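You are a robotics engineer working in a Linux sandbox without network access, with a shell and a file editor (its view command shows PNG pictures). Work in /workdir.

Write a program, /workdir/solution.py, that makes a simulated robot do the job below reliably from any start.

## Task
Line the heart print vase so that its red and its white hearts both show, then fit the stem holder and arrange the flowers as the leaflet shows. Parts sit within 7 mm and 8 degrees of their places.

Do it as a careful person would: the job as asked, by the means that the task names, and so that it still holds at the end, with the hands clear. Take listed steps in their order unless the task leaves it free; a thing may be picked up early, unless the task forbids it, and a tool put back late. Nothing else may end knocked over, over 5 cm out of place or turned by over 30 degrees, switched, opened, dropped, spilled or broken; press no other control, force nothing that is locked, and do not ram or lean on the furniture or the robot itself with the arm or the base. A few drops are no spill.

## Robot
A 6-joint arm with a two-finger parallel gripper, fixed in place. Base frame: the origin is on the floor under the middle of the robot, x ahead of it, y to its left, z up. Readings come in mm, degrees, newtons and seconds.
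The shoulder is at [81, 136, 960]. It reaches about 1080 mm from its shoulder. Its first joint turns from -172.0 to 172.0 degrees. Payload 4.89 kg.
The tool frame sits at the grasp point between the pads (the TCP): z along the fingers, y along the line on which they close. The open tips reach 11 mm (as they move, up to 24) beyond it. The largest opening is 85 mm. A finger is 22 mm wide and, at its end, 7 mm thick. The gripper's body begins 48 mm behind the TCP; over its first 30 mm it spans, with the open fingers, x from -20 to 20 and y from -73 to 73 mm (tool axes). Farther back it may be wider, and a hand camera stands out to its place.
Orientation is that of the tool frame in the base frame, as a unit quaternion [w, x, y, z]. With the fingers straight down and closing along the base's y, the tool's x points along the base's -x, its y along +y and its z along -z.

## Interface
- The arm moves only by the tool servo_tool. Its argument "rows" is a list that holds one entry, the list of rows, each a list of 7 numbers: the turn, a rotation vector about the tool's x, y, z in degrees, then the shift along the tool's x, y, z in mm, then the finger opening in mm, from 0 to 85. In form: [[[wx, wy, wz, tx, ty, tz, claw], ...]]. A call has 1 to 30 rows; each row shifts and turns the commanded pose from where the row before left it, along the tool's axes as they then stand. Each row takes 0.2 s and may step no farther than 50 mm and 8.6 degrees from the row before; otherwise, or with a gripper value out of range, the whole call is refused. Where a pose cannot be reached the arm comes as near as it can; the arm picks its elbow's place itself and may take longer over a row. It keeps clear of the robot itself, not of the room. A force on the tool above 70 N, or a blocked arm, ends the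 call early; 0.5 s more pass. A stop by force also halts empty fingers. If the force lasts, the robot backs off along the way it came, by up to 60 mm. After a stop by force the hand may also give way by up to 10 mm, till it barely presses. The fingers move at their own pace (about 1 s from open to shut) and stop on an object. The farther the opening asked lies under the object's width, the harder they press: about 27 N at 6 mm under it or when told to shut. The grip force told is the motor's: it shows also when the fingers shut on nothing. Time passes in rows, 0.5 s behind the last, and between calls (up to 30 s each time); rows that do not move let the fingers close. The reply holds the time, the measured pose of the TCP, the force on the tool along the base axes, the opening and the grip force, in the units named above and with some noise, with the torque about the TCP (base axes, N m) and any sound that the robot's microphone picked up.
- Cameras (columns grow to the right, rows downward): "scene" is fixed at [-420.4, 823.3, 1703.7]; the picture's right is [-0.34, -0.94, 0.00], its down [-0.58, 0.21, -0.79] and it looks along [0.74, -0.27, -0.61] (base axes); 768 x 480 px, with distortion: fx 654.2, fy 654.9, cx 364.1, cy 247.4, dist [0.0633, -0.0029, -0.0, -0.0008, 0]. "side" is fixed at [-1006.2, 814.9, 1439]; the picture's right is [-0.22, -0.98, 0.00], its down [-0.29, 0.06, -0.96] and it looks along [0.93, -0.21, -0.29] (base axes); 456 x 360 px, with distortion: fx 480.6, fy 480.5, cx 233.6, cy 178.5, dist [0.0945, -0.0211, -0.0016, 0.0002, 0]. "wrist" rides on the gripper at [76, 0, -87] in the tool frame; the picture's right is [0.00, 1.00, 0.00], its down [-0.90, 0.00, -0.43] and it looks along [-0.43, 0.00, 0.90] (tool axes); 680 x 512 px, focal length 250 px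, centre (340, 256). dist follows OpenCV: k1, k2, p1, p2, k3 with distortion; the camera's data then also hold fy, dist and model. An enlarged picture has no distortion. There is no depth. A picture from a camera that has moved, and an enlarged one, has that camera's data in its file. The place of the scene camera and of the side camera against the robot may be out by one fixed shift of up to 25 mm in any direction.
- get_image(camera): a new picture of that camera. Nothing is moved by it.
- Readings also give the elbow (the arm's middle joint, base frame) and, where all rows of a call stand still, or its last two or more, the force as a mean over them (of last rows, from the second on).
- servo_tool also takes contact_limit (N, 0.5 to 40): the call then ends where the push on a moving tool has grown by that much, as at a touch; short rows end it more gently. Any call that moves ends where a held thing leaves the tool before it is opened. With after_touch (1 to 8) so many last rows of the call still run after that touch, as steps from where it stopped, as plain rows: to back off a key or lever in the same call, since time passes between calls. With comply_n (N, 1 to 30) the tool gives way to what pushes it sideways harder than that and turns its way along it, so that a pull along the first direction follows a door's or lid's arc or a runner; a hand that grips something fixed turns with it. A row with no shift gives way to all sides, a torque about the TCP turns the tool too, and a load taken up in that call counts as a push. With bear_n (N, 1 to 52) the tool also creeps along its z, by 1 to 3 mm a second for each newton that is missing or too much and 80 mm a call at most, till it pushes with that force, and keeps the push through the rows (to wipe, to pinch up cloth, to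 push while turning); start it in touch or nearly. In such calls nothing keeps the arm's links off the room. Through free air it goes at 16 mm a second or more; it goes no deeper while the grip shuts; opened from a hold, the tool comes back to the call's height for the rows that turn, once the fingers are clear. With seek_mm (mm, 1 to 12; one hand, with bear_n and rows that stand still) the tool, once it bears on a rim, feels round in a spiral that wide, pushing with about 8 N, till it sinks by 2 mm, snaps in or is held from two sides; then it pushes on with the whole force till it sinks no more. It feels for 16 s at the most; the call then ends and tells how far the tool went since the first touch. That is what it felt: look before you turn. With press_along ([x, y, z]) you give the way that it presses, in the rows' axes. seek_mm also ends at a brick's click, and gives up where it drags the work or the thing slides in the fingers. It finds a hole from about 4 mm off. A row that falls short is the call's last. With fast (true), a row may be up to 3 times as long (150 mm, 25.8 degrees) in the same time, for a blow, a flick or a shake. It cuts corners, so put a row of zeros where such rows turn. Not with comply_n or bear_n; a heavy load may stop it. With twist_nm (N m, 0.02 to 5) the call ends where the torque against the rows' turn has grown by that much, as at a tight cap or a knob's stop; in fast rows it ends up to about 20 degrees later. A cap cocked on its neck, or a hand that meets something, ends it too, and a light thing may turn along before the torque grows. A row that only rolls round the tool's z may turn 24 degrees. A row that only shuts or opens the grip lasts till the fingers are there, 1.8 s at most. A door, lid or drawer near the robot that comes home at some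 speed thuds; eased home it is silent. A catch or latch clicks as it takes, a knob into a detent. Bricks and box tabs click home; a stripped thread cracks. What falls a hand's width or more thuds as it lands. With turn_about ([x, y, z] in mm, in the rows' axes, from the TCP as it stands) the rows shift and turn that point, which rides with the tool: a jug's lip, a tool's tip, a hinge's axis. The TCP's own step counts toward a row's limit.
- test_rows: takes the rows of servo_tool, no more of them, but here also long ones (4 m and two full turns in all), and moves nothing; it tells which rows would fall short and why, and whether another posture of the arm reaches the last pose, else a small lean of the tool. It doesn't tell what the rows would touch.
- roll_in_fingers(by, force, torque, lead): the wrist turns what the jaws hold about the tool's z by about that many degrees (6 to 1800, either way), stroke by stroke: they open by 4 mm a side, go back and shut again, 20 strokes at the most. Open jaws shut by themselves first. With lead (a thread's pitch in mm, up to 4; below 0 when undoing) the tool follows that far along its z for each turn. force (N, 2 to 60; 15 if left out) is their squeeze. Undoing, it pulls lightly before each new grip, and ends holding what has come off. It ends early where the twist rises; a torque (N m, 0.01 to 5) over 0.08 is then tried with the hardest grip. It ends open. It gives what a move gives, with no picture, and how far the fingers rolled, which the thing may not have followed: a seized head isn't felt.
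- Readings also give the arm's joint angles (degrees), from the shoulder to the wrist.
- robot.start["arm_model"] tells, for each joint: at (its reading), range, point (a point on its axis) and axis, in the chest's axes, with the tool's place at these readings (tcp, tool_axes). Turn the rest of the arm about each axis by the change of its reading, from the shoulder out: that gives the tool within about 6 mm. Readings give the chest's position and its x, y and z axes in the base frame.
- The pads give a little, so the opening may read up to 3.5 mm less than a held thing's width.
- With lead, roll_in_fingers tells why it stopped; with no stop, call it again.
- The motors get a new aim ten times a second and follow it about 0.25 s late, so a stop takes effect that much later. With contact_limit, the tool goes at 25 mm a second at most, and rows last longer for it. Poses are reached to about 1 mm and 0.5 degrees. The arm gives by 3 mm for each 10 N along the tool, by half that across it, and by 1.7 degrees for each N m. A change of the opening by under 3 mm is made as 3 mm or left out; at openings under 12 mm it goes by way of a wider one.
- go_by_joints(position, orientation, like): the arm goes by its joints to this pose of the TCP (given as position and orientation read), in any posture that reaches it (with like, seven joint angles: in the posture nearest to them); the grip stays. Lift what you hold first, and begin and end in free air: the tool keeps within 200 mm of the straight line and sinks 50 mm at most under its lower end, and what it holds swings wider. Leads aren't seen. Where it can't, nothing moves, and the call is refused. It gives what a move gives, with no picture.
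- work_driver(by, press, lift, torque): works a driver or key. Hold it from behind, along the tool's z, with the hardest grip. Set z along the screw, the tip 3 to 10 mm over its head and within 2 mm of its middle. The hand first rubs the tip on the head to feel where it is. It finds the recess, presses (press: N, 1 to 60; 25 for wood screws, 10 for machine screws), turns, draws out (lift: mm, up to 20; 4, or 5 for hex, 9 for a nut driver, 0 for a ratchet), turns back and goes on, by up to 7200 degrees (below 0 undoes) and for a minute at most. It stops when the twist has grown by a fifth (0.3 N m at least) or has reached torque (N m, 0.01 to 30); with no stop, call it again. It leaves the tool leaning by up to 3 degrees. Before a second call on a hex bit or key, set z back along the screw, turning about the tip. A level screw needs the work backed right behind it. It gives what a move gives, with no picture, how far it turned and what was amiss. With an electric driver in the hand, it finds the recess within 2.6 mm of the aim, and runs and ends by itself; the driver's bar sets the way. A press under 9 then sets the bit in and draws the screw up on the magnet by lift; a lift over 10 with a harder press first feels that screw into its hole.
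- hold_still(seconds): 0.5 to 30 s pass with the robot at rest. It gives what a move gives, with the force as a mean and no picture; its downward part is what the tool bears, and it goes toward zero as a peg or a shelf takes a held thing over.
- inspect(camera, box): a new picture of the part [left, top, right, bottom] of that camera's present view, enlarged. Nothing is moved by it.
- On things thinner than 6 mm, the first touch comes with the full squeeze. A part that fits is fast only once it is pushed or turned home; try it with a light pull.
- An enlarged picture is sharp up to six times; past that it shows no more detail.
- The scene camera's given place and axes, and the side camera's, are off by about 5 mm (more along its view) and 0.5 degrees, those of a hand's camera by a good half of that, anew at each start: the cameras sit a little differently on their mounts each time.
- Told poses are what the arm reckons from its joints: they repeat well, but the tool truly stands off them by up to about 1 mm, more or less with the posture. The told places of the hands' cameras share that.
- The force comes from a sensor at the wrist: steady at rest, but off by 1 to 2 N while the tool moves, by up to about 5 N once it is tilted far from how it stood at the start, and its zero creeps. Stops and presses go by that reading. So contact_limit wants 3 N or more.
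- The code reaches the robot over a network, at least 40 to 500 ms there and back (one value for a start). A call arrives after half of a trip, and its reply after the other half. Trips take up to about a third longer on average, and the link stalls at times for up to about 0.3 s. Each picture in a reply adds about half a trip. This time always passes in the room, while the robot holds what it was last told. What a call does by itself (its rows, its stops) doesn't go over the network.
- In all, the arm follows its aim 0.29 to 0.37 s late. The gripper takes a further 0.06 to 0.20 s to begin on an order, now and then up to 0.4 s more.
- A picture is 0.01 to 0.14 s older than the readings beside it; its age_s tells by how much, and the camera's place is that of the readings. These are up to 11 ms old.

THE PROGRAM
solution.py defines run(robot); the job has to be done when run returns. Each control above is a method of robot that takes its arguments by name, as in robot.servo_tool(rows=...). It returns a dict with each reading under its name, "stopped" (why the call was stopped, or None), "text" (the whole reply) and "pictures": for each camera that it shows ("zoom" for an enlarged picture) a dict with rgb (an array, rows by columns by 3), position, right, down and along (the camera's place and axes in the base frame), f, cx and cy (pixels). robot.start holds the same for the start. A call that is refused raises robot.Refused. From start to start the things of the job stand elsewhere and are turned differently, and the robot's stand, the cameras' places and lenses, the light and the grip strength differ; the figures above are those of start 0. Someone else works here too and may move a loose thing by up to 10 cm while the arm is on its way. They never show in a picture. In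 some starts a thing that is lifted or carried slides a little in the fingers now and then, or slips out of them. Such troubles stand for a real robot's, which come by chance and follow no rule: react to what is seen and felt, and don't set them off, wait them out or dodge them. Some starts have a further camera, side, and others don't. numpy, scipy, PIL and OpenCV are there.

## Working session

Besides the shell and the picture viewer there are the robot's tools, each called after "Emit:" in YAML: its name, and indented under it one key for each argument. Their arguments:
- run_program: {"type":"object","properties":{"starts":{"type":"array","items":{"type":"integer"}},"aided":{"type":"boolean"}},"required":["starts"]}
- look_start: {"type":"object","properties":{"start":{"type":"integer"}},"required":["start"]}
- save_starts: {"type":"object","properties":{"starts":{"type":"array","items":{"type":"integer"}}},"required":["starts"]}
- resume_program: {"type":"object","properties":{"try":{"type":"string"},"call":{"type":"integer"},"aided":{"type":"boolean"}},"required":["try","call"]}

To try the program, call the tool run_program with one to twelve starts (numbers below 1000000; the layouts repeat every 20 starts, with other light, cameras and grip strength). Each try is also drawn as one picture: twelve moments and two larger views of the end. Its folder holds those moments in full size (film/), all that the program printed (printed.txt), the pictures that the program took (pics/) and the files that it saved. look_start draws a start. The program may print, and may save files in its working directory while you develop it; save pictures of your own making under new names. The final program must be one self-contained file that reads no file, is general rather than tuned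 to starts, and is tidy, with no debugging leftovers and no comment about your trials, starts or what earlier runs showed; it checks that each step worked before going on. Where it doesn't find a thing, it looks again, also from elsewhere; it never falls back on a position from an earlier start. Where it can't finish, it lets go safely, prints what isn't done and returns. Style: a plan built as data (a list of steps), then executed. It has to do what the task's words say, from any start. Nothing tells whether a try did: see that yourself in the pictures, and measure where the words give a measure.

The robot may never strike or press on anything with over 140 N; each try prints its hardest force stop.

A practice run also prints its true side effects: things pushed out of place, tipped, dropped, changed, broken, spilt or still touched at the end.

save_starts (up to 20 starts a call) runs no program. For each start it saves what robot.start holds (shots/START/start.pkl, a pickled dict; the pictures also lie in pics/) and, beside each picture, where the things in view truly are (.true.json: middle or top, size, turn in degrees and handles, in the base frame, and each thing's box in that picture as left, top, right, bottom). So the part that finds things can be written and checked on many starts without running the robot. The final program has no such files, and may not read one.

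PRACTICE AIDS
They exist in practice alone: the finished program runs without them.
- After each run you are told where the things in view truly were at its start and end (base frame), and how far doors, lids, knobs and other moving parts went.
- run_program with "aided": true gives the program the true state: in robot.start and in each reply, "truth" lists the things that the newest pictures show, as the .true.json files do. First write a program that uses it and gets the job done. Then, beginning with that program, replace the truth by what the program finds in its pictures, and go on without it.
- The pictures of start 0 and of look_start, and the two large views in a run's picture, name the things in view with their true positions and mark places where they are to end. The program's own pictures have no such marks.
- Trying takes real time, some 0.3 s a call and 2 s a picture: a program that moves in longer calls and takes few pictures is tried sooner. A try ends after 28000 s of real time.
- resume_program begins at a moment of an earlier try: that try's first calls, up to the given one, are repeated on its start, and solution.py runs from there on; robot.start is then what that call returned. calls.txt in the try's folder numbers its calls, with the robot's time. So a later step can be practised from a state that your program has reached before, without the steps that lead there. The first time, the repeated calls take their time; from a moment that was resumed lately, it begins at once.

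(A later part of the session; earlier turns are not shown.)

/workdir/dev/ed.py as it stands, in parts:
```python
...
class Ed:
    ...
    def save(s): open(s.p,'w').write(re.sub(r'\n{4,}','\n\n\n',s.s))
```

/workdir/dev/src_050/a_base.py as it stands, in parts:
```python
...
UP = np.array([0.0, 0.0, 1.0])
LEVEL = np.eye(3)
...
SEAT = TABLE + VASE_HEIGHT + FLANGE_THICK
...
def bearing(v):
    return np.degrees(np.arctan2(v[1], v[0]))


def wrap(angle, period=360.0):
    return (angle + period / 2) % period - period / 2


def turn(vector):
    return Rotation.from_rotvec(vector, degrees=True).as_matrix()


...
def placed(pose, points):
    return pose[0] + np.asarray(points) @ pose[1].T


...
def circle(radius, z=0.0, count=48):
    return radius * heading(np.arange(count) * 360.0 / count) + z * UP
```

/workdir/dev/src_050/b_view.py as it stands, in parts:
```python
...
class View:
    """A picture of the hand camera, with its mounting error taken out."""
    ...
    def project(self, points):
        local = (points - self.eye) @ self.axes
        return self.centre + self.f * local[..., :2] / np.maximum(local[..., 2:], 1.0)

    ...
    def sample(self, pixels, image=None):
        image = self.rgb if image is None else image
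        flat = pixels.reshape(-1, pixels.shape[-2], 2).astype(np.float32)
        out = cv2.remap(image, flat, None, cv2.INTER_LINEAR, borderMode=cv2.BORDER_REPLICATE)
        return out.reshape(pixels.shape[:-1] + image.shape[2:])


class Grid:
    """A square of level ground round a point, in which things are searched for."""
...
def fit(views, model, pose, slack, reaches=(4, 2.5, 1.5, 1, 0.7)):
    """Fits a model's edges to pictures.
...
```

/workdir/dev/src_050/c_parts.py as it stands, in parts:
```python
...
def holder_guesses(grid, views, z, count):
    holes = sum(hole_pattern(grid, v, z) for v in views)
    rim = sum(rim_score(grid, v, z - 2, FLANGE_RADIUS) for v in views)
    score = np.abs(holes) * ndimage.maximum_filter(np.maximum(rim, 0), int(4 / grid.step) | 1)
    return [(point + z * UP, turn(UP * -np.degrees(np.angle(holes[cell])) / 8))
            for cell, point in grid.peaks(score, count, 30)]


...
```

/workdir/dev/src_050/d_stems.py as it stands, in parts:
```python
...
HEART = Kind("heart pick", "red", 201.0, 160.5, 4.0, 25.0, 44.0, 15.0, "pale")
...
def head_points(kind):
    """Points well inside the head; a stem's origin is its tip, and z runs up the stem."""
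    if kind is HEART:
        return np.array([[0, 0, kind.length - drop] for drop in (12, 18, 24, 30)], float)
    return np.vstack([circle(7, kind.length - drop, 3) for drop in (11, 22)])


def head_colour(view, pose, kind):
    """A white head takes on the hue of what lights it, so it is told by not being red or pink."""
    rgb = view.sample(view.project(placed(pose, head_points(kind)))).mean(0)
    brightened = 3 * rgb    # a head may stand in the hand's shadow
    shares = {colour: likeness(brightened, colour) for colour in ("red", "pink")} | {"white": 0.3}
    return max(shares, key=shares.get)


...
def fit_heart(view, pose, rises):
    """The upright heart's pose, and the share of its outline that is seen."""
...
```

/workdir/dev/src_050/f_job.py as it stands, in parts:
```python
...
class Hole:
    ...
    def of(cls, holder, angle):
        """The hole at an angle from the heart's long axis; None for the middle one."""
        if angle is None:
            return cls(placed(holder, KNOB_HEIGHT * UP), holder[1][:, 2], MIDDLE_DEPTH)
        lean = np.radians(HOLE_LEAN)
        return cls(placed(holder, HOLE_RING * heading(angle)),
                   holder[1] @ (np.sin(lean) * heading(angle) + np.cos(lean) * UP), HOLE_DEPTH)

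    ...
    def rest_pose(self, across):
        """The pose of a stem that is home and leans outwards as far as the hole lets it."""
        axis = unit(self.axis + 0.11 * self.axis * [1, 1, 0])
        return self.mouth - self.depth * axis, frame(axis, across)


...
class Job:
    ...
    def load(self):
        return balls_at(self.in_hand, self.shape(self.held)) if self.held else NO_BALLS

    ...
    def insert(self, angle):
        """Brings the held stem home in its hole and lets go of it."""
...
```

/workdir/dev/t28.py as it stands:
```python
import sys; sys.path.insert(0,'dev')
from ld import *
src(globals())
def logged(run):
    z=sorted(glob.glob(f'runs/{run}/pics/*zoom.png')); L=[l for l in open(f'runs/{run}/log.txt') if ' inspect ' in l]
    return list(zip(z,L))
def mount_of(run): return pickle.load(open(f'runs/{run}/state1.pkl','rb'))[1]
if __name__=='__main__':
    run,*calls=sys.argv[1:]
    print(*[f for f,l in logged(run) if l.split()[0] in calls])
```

Emit:
run_program:
  starts: [115,116,117,118,119,120,121,122,123,124,125,126]

```text
start 115: the program ran to its end; ended at 470 s after 271 calls; force stops 0; side effects: none; picture: runs/051_start115/film.png
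truly, at the start (base frame, mm): heart print vase middle [528.0, 676.0, 833.0], turned 13.0 degrees; pink card liner middle [404.0, 817.0, 831.0], turned -41.0 degrees; stem holder middle [335.0, 737.0, 796.0], turned -41.0 degrees; heart pick middle [683.0, 544.0, 864.0], turned -44.0 degrees; red rose middle [628.0, 596.0, 847.0], turned -44.0 degrees; white rosebud middle [543.0, 506.0, 831.0], turned -44.0 degrees; red rose middle [736.0, 492.0, 847.0], turned -44.0 degrees; pink rosebud middle [596.0, 455.0, 831.0], turned -44.0 degrees; red rose middle [585.0, 552.0, 848.0], turned -44.0 degrees; white rosebud middle [650.0, 403.0, 831.0], turned -44.0 degrees; red rose middle [692.0, 446.0, 848.0], turned -44.0 degrees; pink rosebud middle [638.0, 499.0, 831.0], turned -44.0 degrees
truly, at the end (base frame, mm): heart print vase middle [528.0, 676.0, 833.0], turned 13.0 degrees; pink card liner middle [528.0, 676.0, 836.0], turned -42.0 degrees; stem holder middle [529.0, 677.0, 903.0], turned -37.0 degrees; heart pick middle [529.0, 676.0, 994.0], turned -38.0 degrees; red rose middle [493.0, 702.0, 960.0], turned -139.0 degrees; white rosebud middle [567.0, 682.0, 944.0], turned 43.0 degrees; red rose middle [504.0, 641.0, 960.0], turned 25.0 degrees; pink rosebud middle [525.0, 715.0, 944.0], turned -98.0 degrees; red rose middle [555.0, 711.0, 960.0], turned -64.0 degrees; white rosebud middle [491.0, 671.0, 944.0], turned -55.0 degrees; red rose middle [562.0, 648.0, 960.0], turned 10.0 degrees; pink rosebud middle [533.0, 639.0, 944.0], turned 35.0 degrees
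truly, parts that move: butterfly box flap turns from 0 (shut) to 95 (open) degrees: -0 at the start, -0 to -0 on the way, -0 at the end
All done.

start 116: the program ran to its end; ended at 397 s after 288 calls; force stops 0; side effects: none; picture: runs/051_start116/film.png
truly, at the start (base frame, mm): heart print vase middle [503.0, 707.0, 833.0], turned 46.0 degrees; pink card liner middle [414.0, 843.0, 831.0], turned -39.0 degrees; stem holder middle [347.0, 761.0, 796.0], turned -39.0 degrees; heart pick middle [689.0, 533.0, 864.0], turned -41.0 degrees; red rose middle [631.0, 583.0, 847.0], turned -41.0 degrees; white rosebud middle [550.0, 489.0, 831.0], turned -41.0 degrees; red rose middle [744.0, 484.0, 847.0], turned -41.0 degrees; pink rosebud middle [605.0, 441.0, 831.0], turned -41.0 degrees; red rose middle [591.0, 538.0, 848.0], turned -41.0 degrees; white rosebud middle [662.0, 391.0, 831.0], turned -41.0 degrees; red rose middle [702.0, 436.0, 848.0], turned -41.0 degrees; pink rosebud middle [646.0, 486.0, 831.0], turned -41.0 degrees
truly, at the end (base frame, mm): heart print vase middle [503.0, 707.0, 833.0], turned 46.0 degrees; pink card liner middle [503.0, 707.0, 836.0], turned -39.0 degrees; stem holder middle [504.0, 707.0, 903.0], turned -37.0 degrees; heart pick middle [507.0, 708.0, 994.0], turned -37.0 degrees; red rose middle [468.0, 732.0, 960.0], turned -72.0 degrees; white rosebud middle [542.0, 711.0, 944.0], turned 54.0 degrees; red rose middle [478.0, 672.0, 960.0], turned 32.0 degrees; pink rosebud middle [497.0, 745.0, 944.0], turned -87.0 degrees; red rose middle [530.0, 743.0, 960.0], turned -23.0 degrees; white rosebud middle [466.0, 704.0, 944.0], turned -39.0 degrees; red rose middle [538.0, 680.0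, 960.0], turned 20.0 degrees; pink rosebud middle [511.0, 669.0, 944.0], turned 22.0 degrees
truly, parts that move: butterfly box flap turns from 0 (shut) to 95 (open) degrees: -0 at the start, -0 to -0 on the way, -0 at the end
All done.

start 117: the program ran to its end; ended at 445 s after 269 calls; force stops 0; side effects: none; picture: runs/051_start117/film.png
truly, at the start (base frame, mm): heart print vase middle [479.0, 688.0, 833.0], turned 24.0 degrees; pink card liner middle [377.0, 841.0, 831.0], turned -58.0 degrees; stem holder middle [287.0, 785.0, 796.0], turned -58.0 degrees; heart pick middle [699.0, 544.0, 864.0], turned -50.0 degrees; red rose middle [649.0, 602.0, 847.0], turned -50.0 degrees; white rosebud middle [555.0, 522.0, 831.0], turned -50.0 degrees; red rose middle [746.0, 487.0, 847.0], turned -50.0 degrees; pink rosebud middle [603.0, 465.0, 830.0], turned -50.0 degrees; red rose middle [602.0, 564.0, 848.0], turned -50.0 degrees; white rosebud middle [651.0, 408.0, 830.0], turned -50.0 degrees; red rose middle [697.0, 447.0, 848.0], turned -50.0 degrees; pink rosebud middle [649.0, 505.0, 831.0], turned -50.0 degrees
truly, at the end (base frame, mm): heart print vase middle [479.0, 689.0, 833.0], turned 23.0 degrees; pink card liner middle [479.0, 688.0, 835.0], turned -60.0 degrees; stem holder middle [479.0, 688.0, 903.0], turned -39.0 degrees; heart pick middle [478.0, 691.0, 994.0], turned -39.0 degrees; red rose middle [444.0, 714.0, 960.0], turned -93.0 degrees; white rosebud middle [517.0, 691.0, 944.0], turned 50.0 degrees; red rose middle [453.0, 653.0, 960.0], turned 19.0 degrees; pink rosebud middle [473.0, 726.0, 944.0], turned -114.0 degrees; red rose middle [505.0, 723.0, 960.0], turned -30.0 degrees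; white rosebud middle [441.0, 683.0, 944.0], turned -46.0 degrees; red rose middle [512.0, 660.0, 960.0], turned -5.0 degrees; pink rosebud middle [482.0, 650.0, 944.0], turned 27.0 degrees
truly, parts that move: butterfly box flap turns from 0 (shut) to 95 (open) degrees: -0 at the start, -0 to -0 on the way, -0 at the end
All done.

start 118: the program ran to its end; ended at 523 s after 200 calls; force stops 0; side effects: none; picture: runs/051_start118/film.png
truly, at the start (base frame, mm): heart print vase middle [520.0, 639.0, 833.0], turned 44.0 degrees; pink card liner middle [402.0, 822.0, 831.0], turned -41.0 degrees; stem holder middle [333.0, 742.0, 796.0], turned -41.0 degrees; heart pick middle [693.0, 559.0, 864.0], turned -45.0 degrees; red rose middle [638.0, 611.0, 847.0], turned -45.0 degrees; white rosebud middle [552.0, 522.0, 831.0], turned -45.0 degrees; red rose middle [745.0, 506.0, 847.0], turned -44.0 degrees; pink rosebud middle [604.0, 471.0, 831.0], turned -45.0 degrees; red rose middle [595.0, 568.0, 848.0], turned -45.0 degrees; white rosebud middle [658.0, 419.0, 831.0], turned -45.0 degrees; red rose middle [700.0, 461.0, 848.0], turned -45.0 degrees; pink rosebud middle [647.0, 514.0, 831.0], turned -45.0 degrees
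truly, at the end (base frame, mm): heart print vase middle [520.0, 639.0, 833.0], turned 44.0 degrees; pink card liner middle [520.0, 639.0, 836.0], turned -46.0 degrees; stem holder middle [520.0, 638.0, 903.0], turned -39.0 degrees; heart pick middle [519.0, 636.0, 994.0], turned -38.0 degrees; red rose middle [638.0, 611.0, 847.0], turned -45.0 degrees; white rosebud middle [552.0, 522.0, 831.0], turned -45.0 degrees; red rose middle [745.0, 506.0, 847.0], turned -44.0 degrees; pink rosebud middle [604.0, 471.0, 831.0], turned -45.0 degrees; red rose middle [595.0, 568.0, 848.0], turned -45.0 degrees; white rosebud middle [658.0, 419.0, 831.0], turned -45.0 degrees; red rose middle [700.0, 461.0, 848.0], turned -45.0 degrees; pink rosebud middle [647.0, 514.0, 831.0], turned -45.0 degrees
truly, parts that move: butterfly box flap turns from 0 (shut) to 95 (open) degrees: -0 at the start, -0 to -0 on the way, -0 at the end
Trying to put the heart pick in the middle hole: the heart pick is not seen in its hole.
Trying to put the heart pick in the middle hole: the heart pick that fell was not found.
Trying to put the heart pick in the middle hole: the heart pick that fell was not found.
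Trying to put the heart pick in the middle hole: the heart pick that fell was not found.
Trying to put the heart pick in the middle hole: the heart pick that fell was not found.
Trying to put the heart pick in the middle hole: the heart pick that fell was not found.
Not done: put the heart pick in the middle hole; square the heart with the holes; put a white rosebud in the hole at 45 degrees; put a white rosebud in the hole at 225 degrees; put a pink rosebud in the hole at 135 degrees; put a pink rosebud in the hole at 315 degrees; put a red rose in the hole at 90 degrees; put a red rose in the hole at 0 degrees; put a red rose in the hole at 180 degrees; put a red rose in the hole at 270 degrees; take the hand clear

start 119: the program ran to its end; ended at 442 s after 263 calls; force stops 0; side effects: none; picture: runs/051_start119/film.png
truly, at the start (base frame, mm): heart print vase middle [503.0, 702.0, 833.0], turned 71.0 degrees; pink card liner middle [422.0, 839.0, 831.0], turned -44.0 degrees; stem holder middle [349.0, 762.0, 796.0], turned -44.0 degrees; heart pick middle [680.0, 538.0, 864.0], turned -42.0 degrees; red rose middle [622.0, 588.0, 847.0], turned -42.0 degrees; white rosebud middle [541.0, 494.0, 831.0], turned -42.0 degrees; red rose middle [735.0, 489.0, 847.0], turned -42.0 degrees; pink rosebud middle [596.0, 446.0, 831.0], turned -42.0 degrees; red rose middle [581.0, 543.0, 848.0], turned -42.0 degrees; white rosebud middle [652.0, 396.0, 831.0], turned -42.0 degrees; red rose middle [693.0, 441.0, 848.0], turned -42.0 degrees; pink rosebud middle [636.0, 491.0, 831.0], turned -42.0 degrees
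truly, at the end (base frame, mm): heart print vase middle [503.0, 702.0, 833.0], turned 71.0 degrees; pink card liner middle [503.0, 702.0, 836.0], turned -44.0 degrees; stem holder middle [503.0, 702.0, 903.0], turned -36.0 degrees; heart pick middle [500.0, 702.0, 994.0], turned -36.0 degrees; red rose middle [467.0, 727.0, 960.0], turned -80.0 degrees; white rosebud middle [541.0, 706.0, 944.0], turned 55.0 degrees; red rose middle [477.0, 666.0, 960.0], turned -86.0 degrees; pink rosebud middle [496.0, 739.0, 944.0], turned -88.0 degrees; red rose middle [529.0, 737.0, 960.0], turned -25.0 degrees; white rosebud middle [465.0, 697.0, 944.0], turned -50.0 degrees; red rose middle [538.0, 675.0, 960.0], turned 18.0 degrees; pink rosebud middle [510.0, 664.0, 944.0], turned 23.0 degrees
truly, parts that move: butterfly box flap turns from 0 (shut) to 95 (open) degrees: -0 at the start, -0 to -0 on the way, -0 at the end
All done.

start 120: the program ran to its end; ended at 363 s after 248 calls; force stops 0; side effects: none; picture: runs/051_start120/film.png
truly, at the start (base frame, mm): heart print vase middle [543.0, 657.0, 833.0], turned 38.0 degrees; pink card liner middle [411.0, 837.0, 831.0], turned -41.0 degrees; stem holder middle [341.0, 757.0, 796.0], turned -41.0 degrees; heart pick middle [683.0, 542.0, 864.0], turned -40.0 degrees; red rose middle [624.0, 590.0, 847.0], turned -40.0 degrees; white rosebud middle [545.0, 494.0, 831.0], turned -40.0 degrees; red rose middle [740.0, 494.0, 847.0], turned -40.0 degrees; pink rosebud middle [602.0, 447.0, 831.0], turned -40.0 degrees; red rose middle [585.0, 543.0, 848.0], turned -40.0 degrees; white rosebud middle [660.0, 399.0, 831.0], turned -40.0 degrees; red rose middle [699.0, 446.0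, 848.0], turned -40.0 degrees; pink rosebud middle [641.0, 494.0, 831.0], turned -40.0 degrees
truly, at the end (base frame, mm): heart print vase middle [543.0, 657.0, 833.0], turned 38.0 degrees; pink card liner middle [542.0, 657.0, 835.0], turned -45.0 degrees; stem holder middle [542.0, 657.0, 903.0], turned -40.0 degrees; heart pick middle [542.0, 659.0, 994.0], turned -40.0 degrees; red rose middle [508.0, 684.0, 960.0], turned -132.0 degrees; white rosebud middle [580.0, 659.0, 944.0], turned 48.0 degrees; red rose middle [514.0, 623.0, 960.0], turned -85.0 degrees; pink rosebud middle [537.0, 695.0, 944.0], turned -101.0 degrees; red rose middle [570.0, 690.0, 960.0], turned -43.0 degrees; white rosebud middle [504.0, 655.0, 944.0], turned -52.0 degrees; red rose middle [574.0, 627.0, 960.0], turned 20.0 degrees; pink rosebud middle [547.0, 619.0, 944.0], turned 19.0 degrees
truly, parts that move: butterfly box flap turns from 0 (shut) to 95 (open) degrees: -0 at the start, -0 to -0 on the way, -0 at the end
All done.

start 121: the program ran to its end; ended at 456 s after 266 calls; force stops 0; side effects: none; picture: runs/051_start121/film.png
truly, at the start (base frame, mm): heart print vase middle [535.0, 692.0, 833.0], turned 30.0 degrees; pink card liner middle [404.0, 818.0, 831.0], turned -45.0 degrees; stem holder middle [329.0, 743.0, 796.0], turned -45.0 degrees; heart pick middle [709.0, 531.0, 864.0], turned -60.0 degrees; red rose middle [670.0, 597.0, 848.0], turned -60.0 degrees; white rosebud middle [563.0, 532.0, 831.0], turned -60.0 degrees; red rose middle [745.0, 466.0, 848.0], turned -60.0 degrees; pink rosebud middle [601.0, 470.0, 831.0], turned -60.0 degrees; red rose middle [617.0, 566.0, 848.0], turned -60.0 degrees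; white rosebud middle [638.0, 405.0, 831.0], turned -60.0 degrees; red rose middle [691.0, 435.0, 848.0], turned -60.0 degrees; pink rosebud middle [653.0, 500.0, 831.0], turned -60.0 degrees
truly, at the end (base frame, mm): heart print vase middle [535.0, 692.0, 833.0], turned 30.0 degrees; pink card liner middle [534.0, 692.0, 836.0], turned -69.0 degrees; stem holder middle [535.0, 691.0, 903.0], turned -37.0 degrees; heart pick middle [535.0, 689.0, 994.0], turned -37.0 degrees; red rose middle [508.0, 657.0, 960.0], turned -19.0 degrees; white rosebud middle [497.0, 686.0, 944.0], turned -50.0 degrees; red rose middle [499.0, 717.0, 960.0], turned -84.0 degrees; pink rosebud middle [530.0, 729.0, 944.0], turned -108.0 degrees; red rose middle [569.0, 664.0, 960.0], turned 9.0 degrees; white rosebud middle [573.0, 695.0, 944.0], turned 50.0 degrees; red rose middle [561.0, 727.0, 960.0], turned -27.0 degrees; pink rosebud middle [539.0, 653.0, 944.0], turned -97.0 degrees
truly, parts that move: butterfly box flap turns from 0 (shut) to 95 (open) degrees: -0 at the start, -0 to -0 on the way, -0 at the end; easel strut turns from 0 (shut) to 45 (open) degrees: 45.2 at the start, 45.2 to 45.2 on the way, 45.2 at the end
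Trying to line the vase with the pink liner: the pink liner is not where it was.
All done.

start 122: the program ran to its end; ended at 525 s after 271 calls; force stops 0; side effects: none; picture: runs/051_start122/film.png
truly, at the start (base frame, mm): heart print vase middle [485.0, 709.0, 833.0], turned 29.0 degrees; pink card liner middle [396.0, 821.0, 831.0], turned -42.0 degrees; stem holder middle [325.0, 742.0, 796.0], turned -42.0 degrees; heart pick middle [707.0, 539.0, 864.0], turned -48.0 degrees; red rose middle [655.0, 595.0, 847.0], turned -48.0 degrees; white rosebud middle [564.0, 511.0, 831.0], turned -48.0 degrees; red rose middle [756.0, 484.0, 847.0], turned -48.0 degrees; pink rosebud middle [613.0, 457.0, 831.0], turned -48.0 degrees; red rose middle [609.0, 554.0, 848.0], turned -48.0 degrees; white rosebud middle [663.0, 401.0, 831.0], turned -48.0 degrees; red rose middle [709.0, 441.0, 848.0], turned -48.0 degrees; pink rosebud middle [658.0, 497.0, 831.0], turned -48.0 degrees; stem block middle [659.0, 497.0, 780.0], turned -48.0 degrees
truly, at the end (base frame, mm): heart print vase middle [485.0, 709.0, 833.0], turned 29.0 degrees; pink card liner middle [485.0, 710.0, 836.0], turned -41.0 degrees; stem holder middle [485.0, 710.0, 903.0], turned -34.0 degrees; heart pick middle [484.0, 713.0, 994.0], turned -34.0 degrees; red rose middle [449.0, 734.0, 960.0], turned -92.0 degrees; white rosebud middle [523.0, 716.0, 944.0], turned 55.0 degrees; red rose middle [462.0, 673.0, 960.0], turned 16.0 degrees; pink rosebud middle [479.0, 748.0, 944.0], turned -104.0 degrees; red rose middle [510.0, 746.0, 960.0], turned -34.0 degrees; white rosebud middle [448.0, 702.0, 944.0], turned -48.0 degrees; red rose middle [521.0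, 685.0, 960.0], turned -3.0 degrees; pink rosebud middle [492.0, 673.0, 944.0], turned 35.0 degrees
truly, parts that move: butterfly box flap turns from 0 (shut) to 95 (open) degrees: -0 at the start, -0 to -0 on the way, -0 at the end; easel strut turns from 0 (shut) to 45 (open) degrees: 45.2 at the start, 45.2 to 45.2 on the way, 45.2 at the end
Trying to fit the stem holder: the stem holder is not where it was.
All done.

start 123: the program ran to its end; ended at 404 s after 251 calls; force stops 0; side effects: none; picture: runs/051_start123/film.png
truly, at the start (base frame, mm): heart print vase middle [560.0, 692.0, 833.0], turned 44.0 degrees; pink card liner middle [424.0, 788.0, 831.0], turned -49.0 degrees; stem holder middle [344.0, 719.0, 796.0], turned -49.0 degrees; heart pick middle [680.0, 545.0, 864.0], turned -46.0 degrees; red rose middle [626.0, 599.0, 847.0], turned -46.0 degrees; white rosebud middle [537.0, 511.0, 831.0], turned -46.0 degrees; red rose middle [731.0, 492.0, 847.0], turned -46.0 degrees; pink rosebud middle [589.0, 459.0, 830.0], turned -46.0 degrees; red rose middle [582.0, 556.0, 848.0], turned -46.0 degrees; white rosebud middle [641.0, 405.0, 831.0], turned -46.0 degrees; red rose middle [685.0, 447.0, 848.0], turned -46.0 degrees; pink rosebud middle [632.0, 501.0, 831.0], turned -46.0 degrees
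truly, at the end (base frame, mm): heart print vase middle [560.0, 692.0, 833.0], turned 44.0 degrees; pink card liner middle [560.0, 691.0, 836.0], turned -51.0 degrees; stem holder middle [560.0, 691.0, 903.0], turned -38.0 degrees; heart pick middle [558.0, 691.0, 994.0], turned -38.0 degrees; red rose middle [525.0, 716.0, 960.0], turned -129.0 degrees; white rosebud middle [599.0, 694.0, 944.0], turned 23.0 degrees; red rose middle [533.0, 657.0, 960.0], turned -79.0 degrees; pink rosebud middle [557.0, 729.0, 944.0], turned -95.0 degrees; red rose middle [587.0, 725.0, 960.0], turned -40.0 degrees; white rosebud middle [523.0, 685.0, 944.0], turned -50.0 degrees; red rose middle [594.0, 662.0, 960.0], turned 7.0 degrees; pink rosebud middle [565.0, 653.0, 944.0], turned 25.0 degrees
truly, parts that move: butterfly box flap turns from 0 (shut) to 95 (open) degrees: -0 at the start, -0 to -0 on the way, -0 at the end
All done.

start 124: the program ran to its end; ended at 430 s after 319 calls; force stops 0; side effects: none; picture: runs/051_start124/film.png
truly, at the start (base frame, mm): heart print vase middle [479.0, 668.0, 833.0], turned 56.0 degrees; pink card liner middle [383.0, 839.0, 831.0], turned -44.0 degrees; stem holder middle [309.0, 763.0, 796.0], turned -44.0 degrees; heart pick middle [704.0, 527.0, 864.0], turned -54.0 degrees; red rose middle [658.0, 588.0, 847.0], turned -54.0 degrees; white rosebud middle [559.0, 514.0, 831.0], turned -54.0 degrees; red rose middle [747.0, 467.0, 847.0], turned -54.0 degrees; pink rosebud middle [603.0, 454.0, 830.0], turned -54.0 degrees; red rose middle [609.0, 552.0, 848.0], turned -54.0 degrees; white rosebud middle [647.0, 393.0, 830.0], turned -54.0 degrees; red rose middle [696.0, 430.0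, 848.0], turned -54.0 degrees; pink rosebud middle [652.0, 491.0, 831.0], turned -54.0 degrees
truly, at the end (base frame, mm): heart print vase middle [479.0, 668.0, 833.0], turned 57.0 degrees; pink card liner middle [480.0, 668.0, 836.0], turned -43.0 degrees; stem holder middle [479.0, 667.0, 903.0], turned -36.0 degrees; heart pick middle [477.0, 667.0, 994.0], turned -36.0 degrees; red rose middle [455.0, 631.0, 960.0], turned 7.0 degrees; white rosebud middle [442.0, 661.0, 944.0], turned -50.0 degrees; red rose middle [444.0, 692.0, 960.0], turned -61.0 degrees; pink rosebud middle [472.0, 705.0, 944.0], turned -122.0 degrees; red rose middle [514.0, 640.0, 960.0], turned 6.0 degrees; white rosebud middle [517.0, 673.0, 944.0], turned 46.0 degrees; red rose middle [505.0, 702.0, 960.0], turned -9.0 degrees; pink rosebud middle [484.0, 629.0, 944.0], turned -89.0 degrees
truly, parts that move: butterfly box flap turns from 0 (shut) to 95 (open) degrees: -0 at the start, -0 to -0 on the way, -0 at the end
All done.

start 125: the program ran to its end; ended at 426 s after 275 calls; force stops 0; side effects: none; picture: runs/051_start125/film.png
truly, at the start (base frame, mm): heart print vase middle [532.0, 653.0, 833.0], turned 39.0 degrees; pink card liner middle [416.0, 849.0, 831.0], turned -38.0 degrees; stem holder middle [350.0, 766.0, 796.0], turned -38.0 degrees; heart pick middle [703.0, 546.0, 864.0], turned -40.0 degrees; red rose middle [644.0, 595.0, 847.0], turned -40.0 degrees; white rosebud middle [565.0, 499.0, 831.0], turned -40.0 degrees; red rose middle [759.0, 498.0, 847.0], turned -40.0 degrees; pink rosebud middle [622.0, 451.0, 830.0], turned -40.0 degrees; red rose middle [605.0, 548.0, 848.0], turned -40.0 degrees; white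 rosebud middle [679.0, 404.0, 831.0], turned -40.0 degrees; red rose middle [718.0, 449.0, 848.0], turned -40.0 degrees; pink rosebud middle [661.0, 498.0, 831.0], turned -40.0 degrees
truly, at the end (base frame, mm): heart print vase middle [532.0, 653.0, 833.0], turned 39.0 degrees; pink card liner middle [532.0, 652.0, 836.0], turned -40.0 degrees; stem holder middle [533.0, 653.0, 903.0], turned -39.0 degrees; heart pick middle [530.0, 652.0, 994.0], turned -39.0 degrees; red rose middle [498.0, 679.0, 960.0], turned -117.0 degrees; white rosebud middle [571.0, 655.0, 944.0], turned 52.0 degrees; red rose middle [506.0, 618.0, 960.0], turned 29.0 degrees; pink rosebud middle [530.0, 691.0, 944.0], turned -99.0 degrees; red rose middle [561.0, 686.0, 960.0], turned -89.0 degrees; white rosebud middle [495.0, 647.0, 944.0], turned -66.0 degrees; red rose middle [566.0, 624.0, 960.0], turned 20.0 degrees; pink rosebud middle [536.0, 614.0, 944.0], turned 32.0 degrees
truly, parts that move: butterfly box flap turns from 0 (shut) to 95 (open) degrees: -0 at the start, -0 to -0 on the way, -0 at the end; easel strut turns from 0 (shut) to 45 (open) degrees: 45.2 at the start, 45.2 to 45.2 on the way, 45.2 at the end
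All done.

start 126: the program ran to its end; ended at 392 s after 239 calls; force stops 0; side effects: none; picture: runs/051_start126/film.png
truly, at the start (base frame, mm): heart print vase middle [537.0, 662.0, 833.0], turned 27.0 degrees; pink card liner middle [401.0, 841.0, 831.0], turned -33.0 degrees; stem holder middle [343.0, 752.0, 796.0], turned -33.0 degrees; heart pick middle [699.0, 535.0, 864.0], turned -44.0 degrees; red rose middle [643.0, 588.0, 847.0], turned -44.0 degrees; white rosebud middle [558.0, 498.0, 831.0], turned -44.0 degrees; red rose middle [751.0, 483.0, 847.0], turned -44.0 degrees; pink rosebud middle [610.0, 447.0, 831.0], turned -44.0 degrees; red rose middle [600.0, 544.0, 848.0], turned -44.0 degrees; white rosebud middle [664.0, 395.0, 831.0], turned -44.0 degrees; red rose middle [707.0, 438.0, 848.0], turned -44.0 degrees; pink rosebud middle [653.0, 490.0, 831.0], turned -44.0 degrees
truly, at the end (base frame, mm): heart print vase middle [537.0, 662.0, 833.0], turned 27.0 degrees; pink card liner middle [537.0, 662.0, 835.0], turned -38.0 degrees; stem holder middle [537.0, 662.0, 903.0], turned -39.0 degrees; heart pick middle [539.0, 663.0, 994.0], turned -39.0 degrees; red rose middle [502.0, 688.0, 960.0], turned -128.0 degrees; white rosebud middle [574.0, 667.0, 944.0], turned 42.0 degrees; red rose middle [509.0, 629.0, 960.0], turned -88.0 degrees; pink rosebud middle [534.0, 700.0, 944.0], turned -100.0 degrees; red rose middle [565.0, 696.0, 960.0], turned -53.0 degrees; white rosebud middle [499.0, 657.0, 944.0], turned -40.0 degrees; red rose middle [569.0, 633.0, 960.0], turned 31.0 degrees; pink rosebud middle [540.0, 624.0, 944.0], turned 23.0 degrees
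truly, parts that move: butterfly box flap turns from 0 (shut) to 95 (open) degrees: -0 at the start, -0 to -0 on the way, -0 at the end; easel strut turns from 0 (shut) to 45 (open) degrees: 45.2 at the start, 45.2 to 45.2 on the way, 45.2 at the end
All done.
```

```bash
cd /workdir && ls runs/051_start118 | head; grep -n "" runs/051_start118/calls.txt | sed -n 78,112p | cut -c1-150; ls runs/051_start118/pics | tr '\n' ' ' | cut -c1-2500
```

```text
calls.txt
film
film.png
pics
printed.txt
solution.py
78:78 139.0 s servo_tool
79:79 142.4 s servo_tool
80:80 144.2 s servo_tool
81:81 145.8 s servo_tool
82:82 146.2 s inspect
83:83 148.0 s servo_tool
84:84 150.0 s servo_tool
85:85 152.8 s servo_tool
86:86 155.1 s servo_tool
87:87 155.5 s inspect
88:88 157.9 s servo_tool
89:89 158.3 s inspect
90:90 160.8 s servo_tool
91:91 161.1 s inspect
92:92 163.6 s servo_tool
93:93 163.9 s inspect
94:94 177.0 s servo_tool
95:95 177.3 s inspect
96:96 179.8 s servo_tool
97:97 180.2 s inspect
98:98 182.5 s servo_tool
99:99 182.9 s inspect
100:100 202.7 s servo_tool
101:101 203.1 s inspect
102:102 205.4 s servo_tool
103:103 205.8 s inspect
104:104 208.2 s servo_tool
105:105 208.5 s inspect
106:106 225.1 s servo_tool
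107:107 226.7 s servo_tool
108:108 229.5 s servo_tool
109:109 231.7 s servo_tool
110:110 232.1 s inspect
111:111 234.5 s servo_tool
112:112 234.9 s inspect
000_scene.json 000_scene.png 000_side.json 000_side.png 000_wrist.json 000_wrist.png 001_wrist.json 001_wrist.png 003_zoom.json 003_zoom.png 006_zoom.json 006_zoom.png 008_zoom.json 008_zoom.png 011_zoom.json 011_zoom.png 013_zoom.json 013_zoom.png 016_zoom.json 016_zoom.png 018_zoom.json 018_zoom.png 021_zoom.json 021_zoom.png 022_zoom.json 022_zoom.png 024_zoom.json 024_zoom.png 027_zoom.json 027_zoom.png 030_zoom.json 030_zoom.png 036_zoom.json 036_zoom.png 041_zoom.json 041_zoom.png 048_zoom.json 048_zoom.png 049_zoom.json 049_zoom.png 051_zoom.json 051_zoom.png 054_zoom.json 054_zoom.png 056_zoom.json 056_zoom.png 062_zoom.json 062_zoom.png 066_zoom.json 066_zoom.png 068_zoom.json 068_zoom.png 071_zoom.json 071_zoom.png 076_zoom.json 076_zoom.png 078_zoom.json 078_zoom.png 081_zoom.json 081_zoom.png 083_zoom.json 083_zoom.png 089_zoom.json 089_zoom.png 093_zoom.json 093_zoom.png 096_zoom.json 096_zoom.png 103_zoom.json 103_zoom.png 109_zoom.json 109_zoom.png 112_zoom.json 112_zoom.png 114_zoom.json 114_zoom.png 116_zoom.json 116_zoom.png 119_zoom.json 119_zoom.png 121_zoom.json 121_zoom.png 123_zoom.json 123_zoom.png 126_zoom.json 126_zoom.png 128_zoom.json 128_zoom.png 130_zoom.json 130_zoom.png 136_zoom.json 136_zoom.png 138_zoom.json 138_zoom.png 141_zoom.json 141_zoom.png 143_zoom.json 143_zoom.png 146_zoom.json 146_zoom.png 148_zoom.json 148_zoom.png 150_zoom.json 150_zoom.png 153_zoom.json 153_zoom.png 155_zoom.json 155_zoom.png 157_zoom.json 157_zoom.png 163_zoom.json 163_zoom.png 165_zoom.json 165_zoom.png 167_zoom.json 167_zoom.png 169_zoom.json 169_zoom.png 172_zoom.json 172_zoom.png 174_zoom.json 174_zoom.png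 176_zoom.json 176_zoom.png 179_zoom.json 179_zoom.png 181_zoom.json 181_zoom.png 183_zoom.json 183_zoom.png 189_zoom.json 189_zoom.png 191_zoom.json 191_zoom.png 193_zoom.json 193_zoom.png 195_zoom.json 195_zoom.png 198_zoom.json 198_zoom.png 200_zoom.json 200_zoom.png 202_zoom.json 202_zoom.png 205_zoom.json 205_zoom.png 207_zoom.json 207_zoom.png 209_zoom.json 209_zoom.png 215_zoom.json 215_zoom.png 217_zoom.json 217_zoom.png 219_zoom.json 219_zoom.png 221_zoom.json 221_zoom.png 223_zoom.json 223_zoom.png 225_zoom.json 225_zoom.png 228_zoom.json 228_zoom.png 230_zoom.json 230_zoom.png 232_zoom.json 232_zoom.png 234_zoom.json 234_zoom.png 
```

```bash
cd /workdir && python3 - <<'E'
from PIL import Image
names=['081','083','089','093','096','103','109','112','114']
ims=[Image.open(f'runs/051_start118/pics/{n}_zoom.png').convert('RGB').resize((453,341)) for n in names]
W=Image.new('RGB',(453*3,341*3))
for i,m in enumerate(ims): W.paste(m,(453*(i%3),341*(i//3)))
W.save('/tmp/m.png')
E
grep -n inspect runs/051_start118/calls.txt | sed -n 22,36p | tr '\n' ';'
```

```text
54:54 97.0 s inspect;56:56 99.8 s inspect;60:60 106.9 s inspect;62:62 109.9 s inspect;64:64 112.9 s inspect;66:66 116.4 s inspect;71:71 125.2 s inspect;74:74 132.5 s inspect;76:76 134.9 s inspect;82:82 146.2 s inspect;87:87 155.5 s inspect;89:89 158.3 s inspect;91:91 161.1 s inspect;93:93 163.9 s inspect;95:95 177.3 s inspect;
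```

View /tmp/m.png

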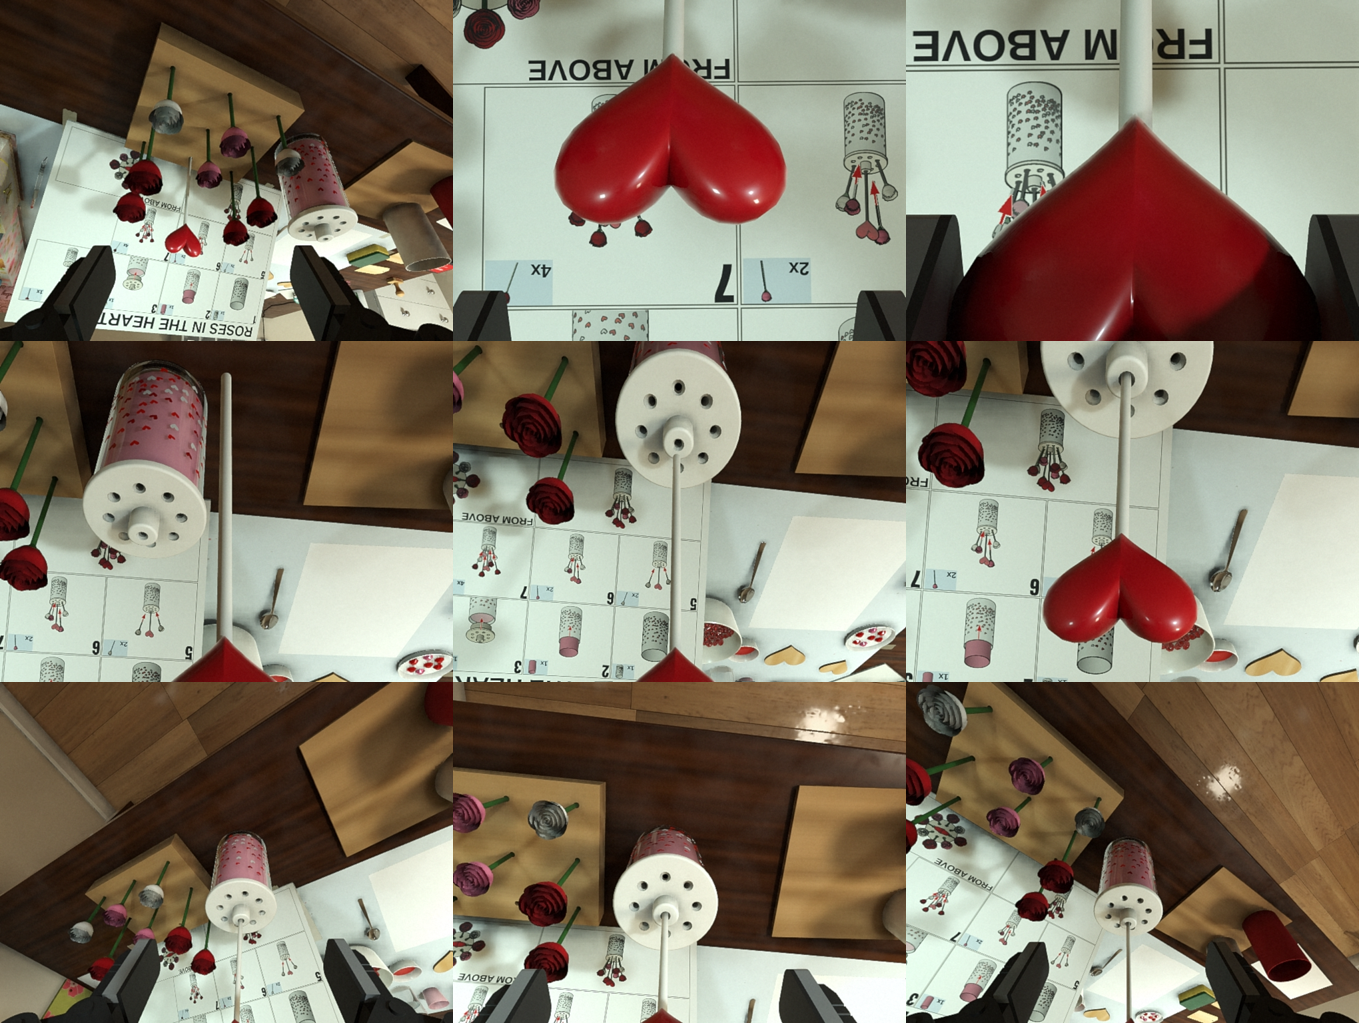

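```bash
cd /workdir && cat > dev/t56.py <<'E'
import sys; sys.path.insert(0,'dev')
from t28 import *
from PIL import Image
m=(np.zeros(3),LEVEL)
v=View(load('runs/051_start118/pics/096_zoom.png'),m)
H,q=fit([v],holder_edges,holder_guesses(Grid(np.array([520,638.]),30,.8),[v],SEAT,1)[0],(3,3,.5,.1,.1,3),(2,1.2,.8)); print(H[0].round(1),q)
H=H[0],H[1]@turn(45*np.round(wrap(-39-bearing(H[1][:,0]))/45)*UP)
v=View(load('runs/051_start118/pics/103_zoom.png'),m)
pose=Hole.of(H,None).rest_pose(H[1][:,0])
px=v.project(placed(pose,head_points(HEART))); print(v.sample(px).round(), head_colour(v,pose,HEART), fit_heart(v,pose,(0,-4,4))[1])
im=v.rgb.astype(np.uint8).copy()
for p in px: cv2.circle(im,tuple(int(x) for x in p),2,(0,255,255),-1)
Image.fromarray(im).save('/tmp/m.png')
E
python3 dev/t56.py
```

```text
[545.3 668.1 911.2] 0.1990521327014218Traceback (most recent call last):
  File "/workdir/dev/t56.py", line 9, in <module>
    pose=Hole.of(H,None).rest_pose(H[1][:,0])
         ^^^^
NameError: name 'Hole' is not defined
```

View /tmp/m.png

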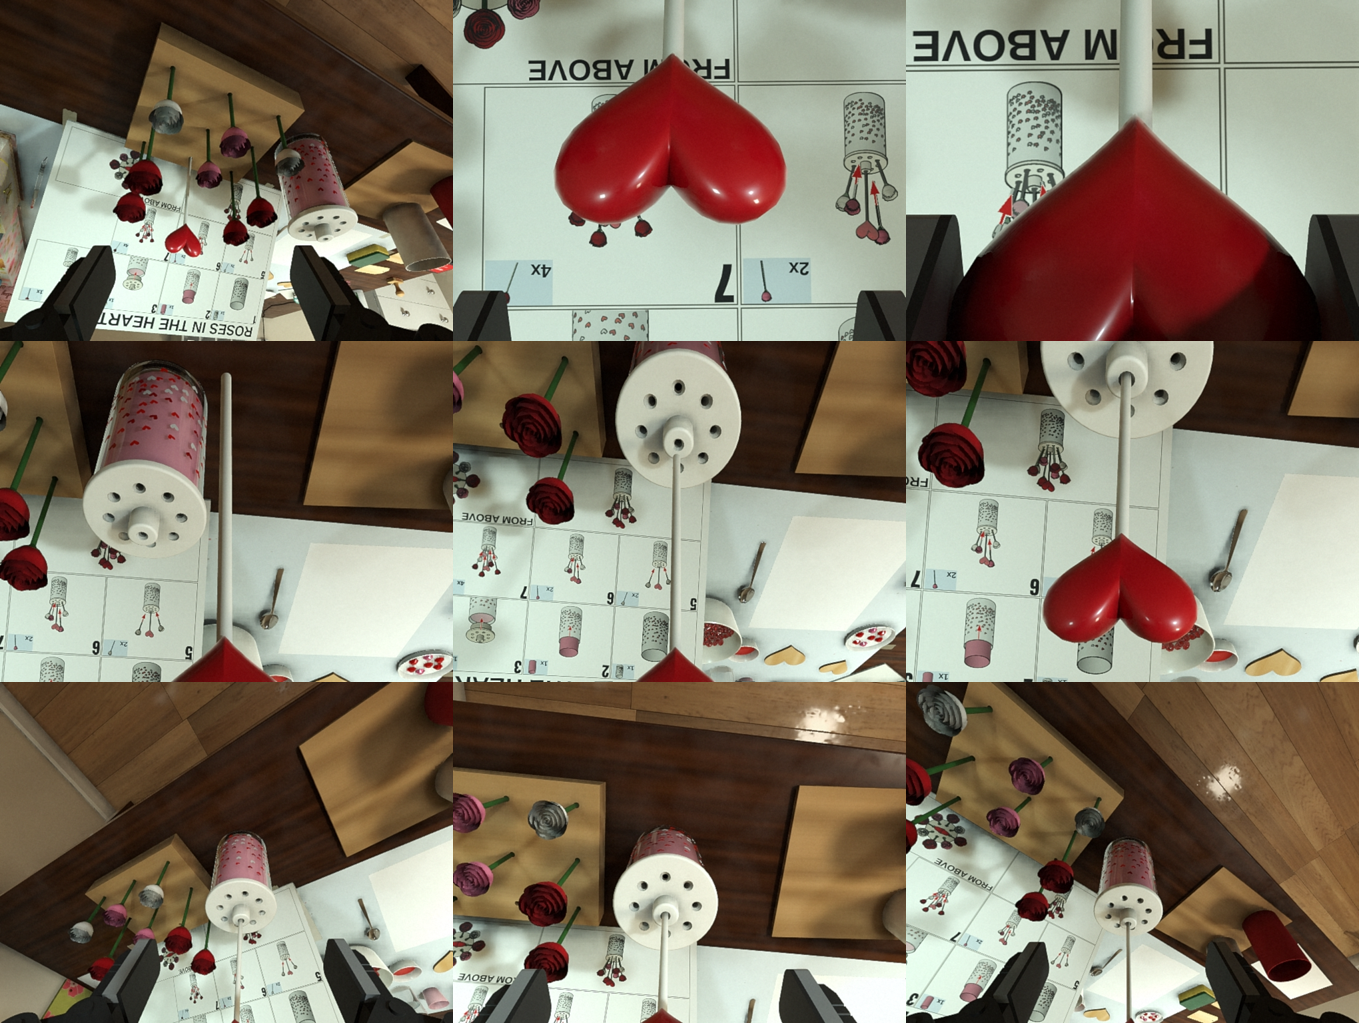

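```bash
cd /workdir && sed -i 's/,30,.8)/,70,.8)/; s/^from PIL import Image/from PIL import Image\nimport solution as S; Hole=S.Hole/; s/^import sys; sys.path.insert(0,.dev.)/import sys; sys.path[:0]=["dev","."]/' dev/t56.py && python3 dev/t56.py
```

```text
[522.6 640.3 912.9] 0.7685185185185185
[[159. 158. 143.]
 [ 82.   2.   3.]
 [ 93.  16.  15.]
 [115.  10.  14.]] pink 0.984375
```

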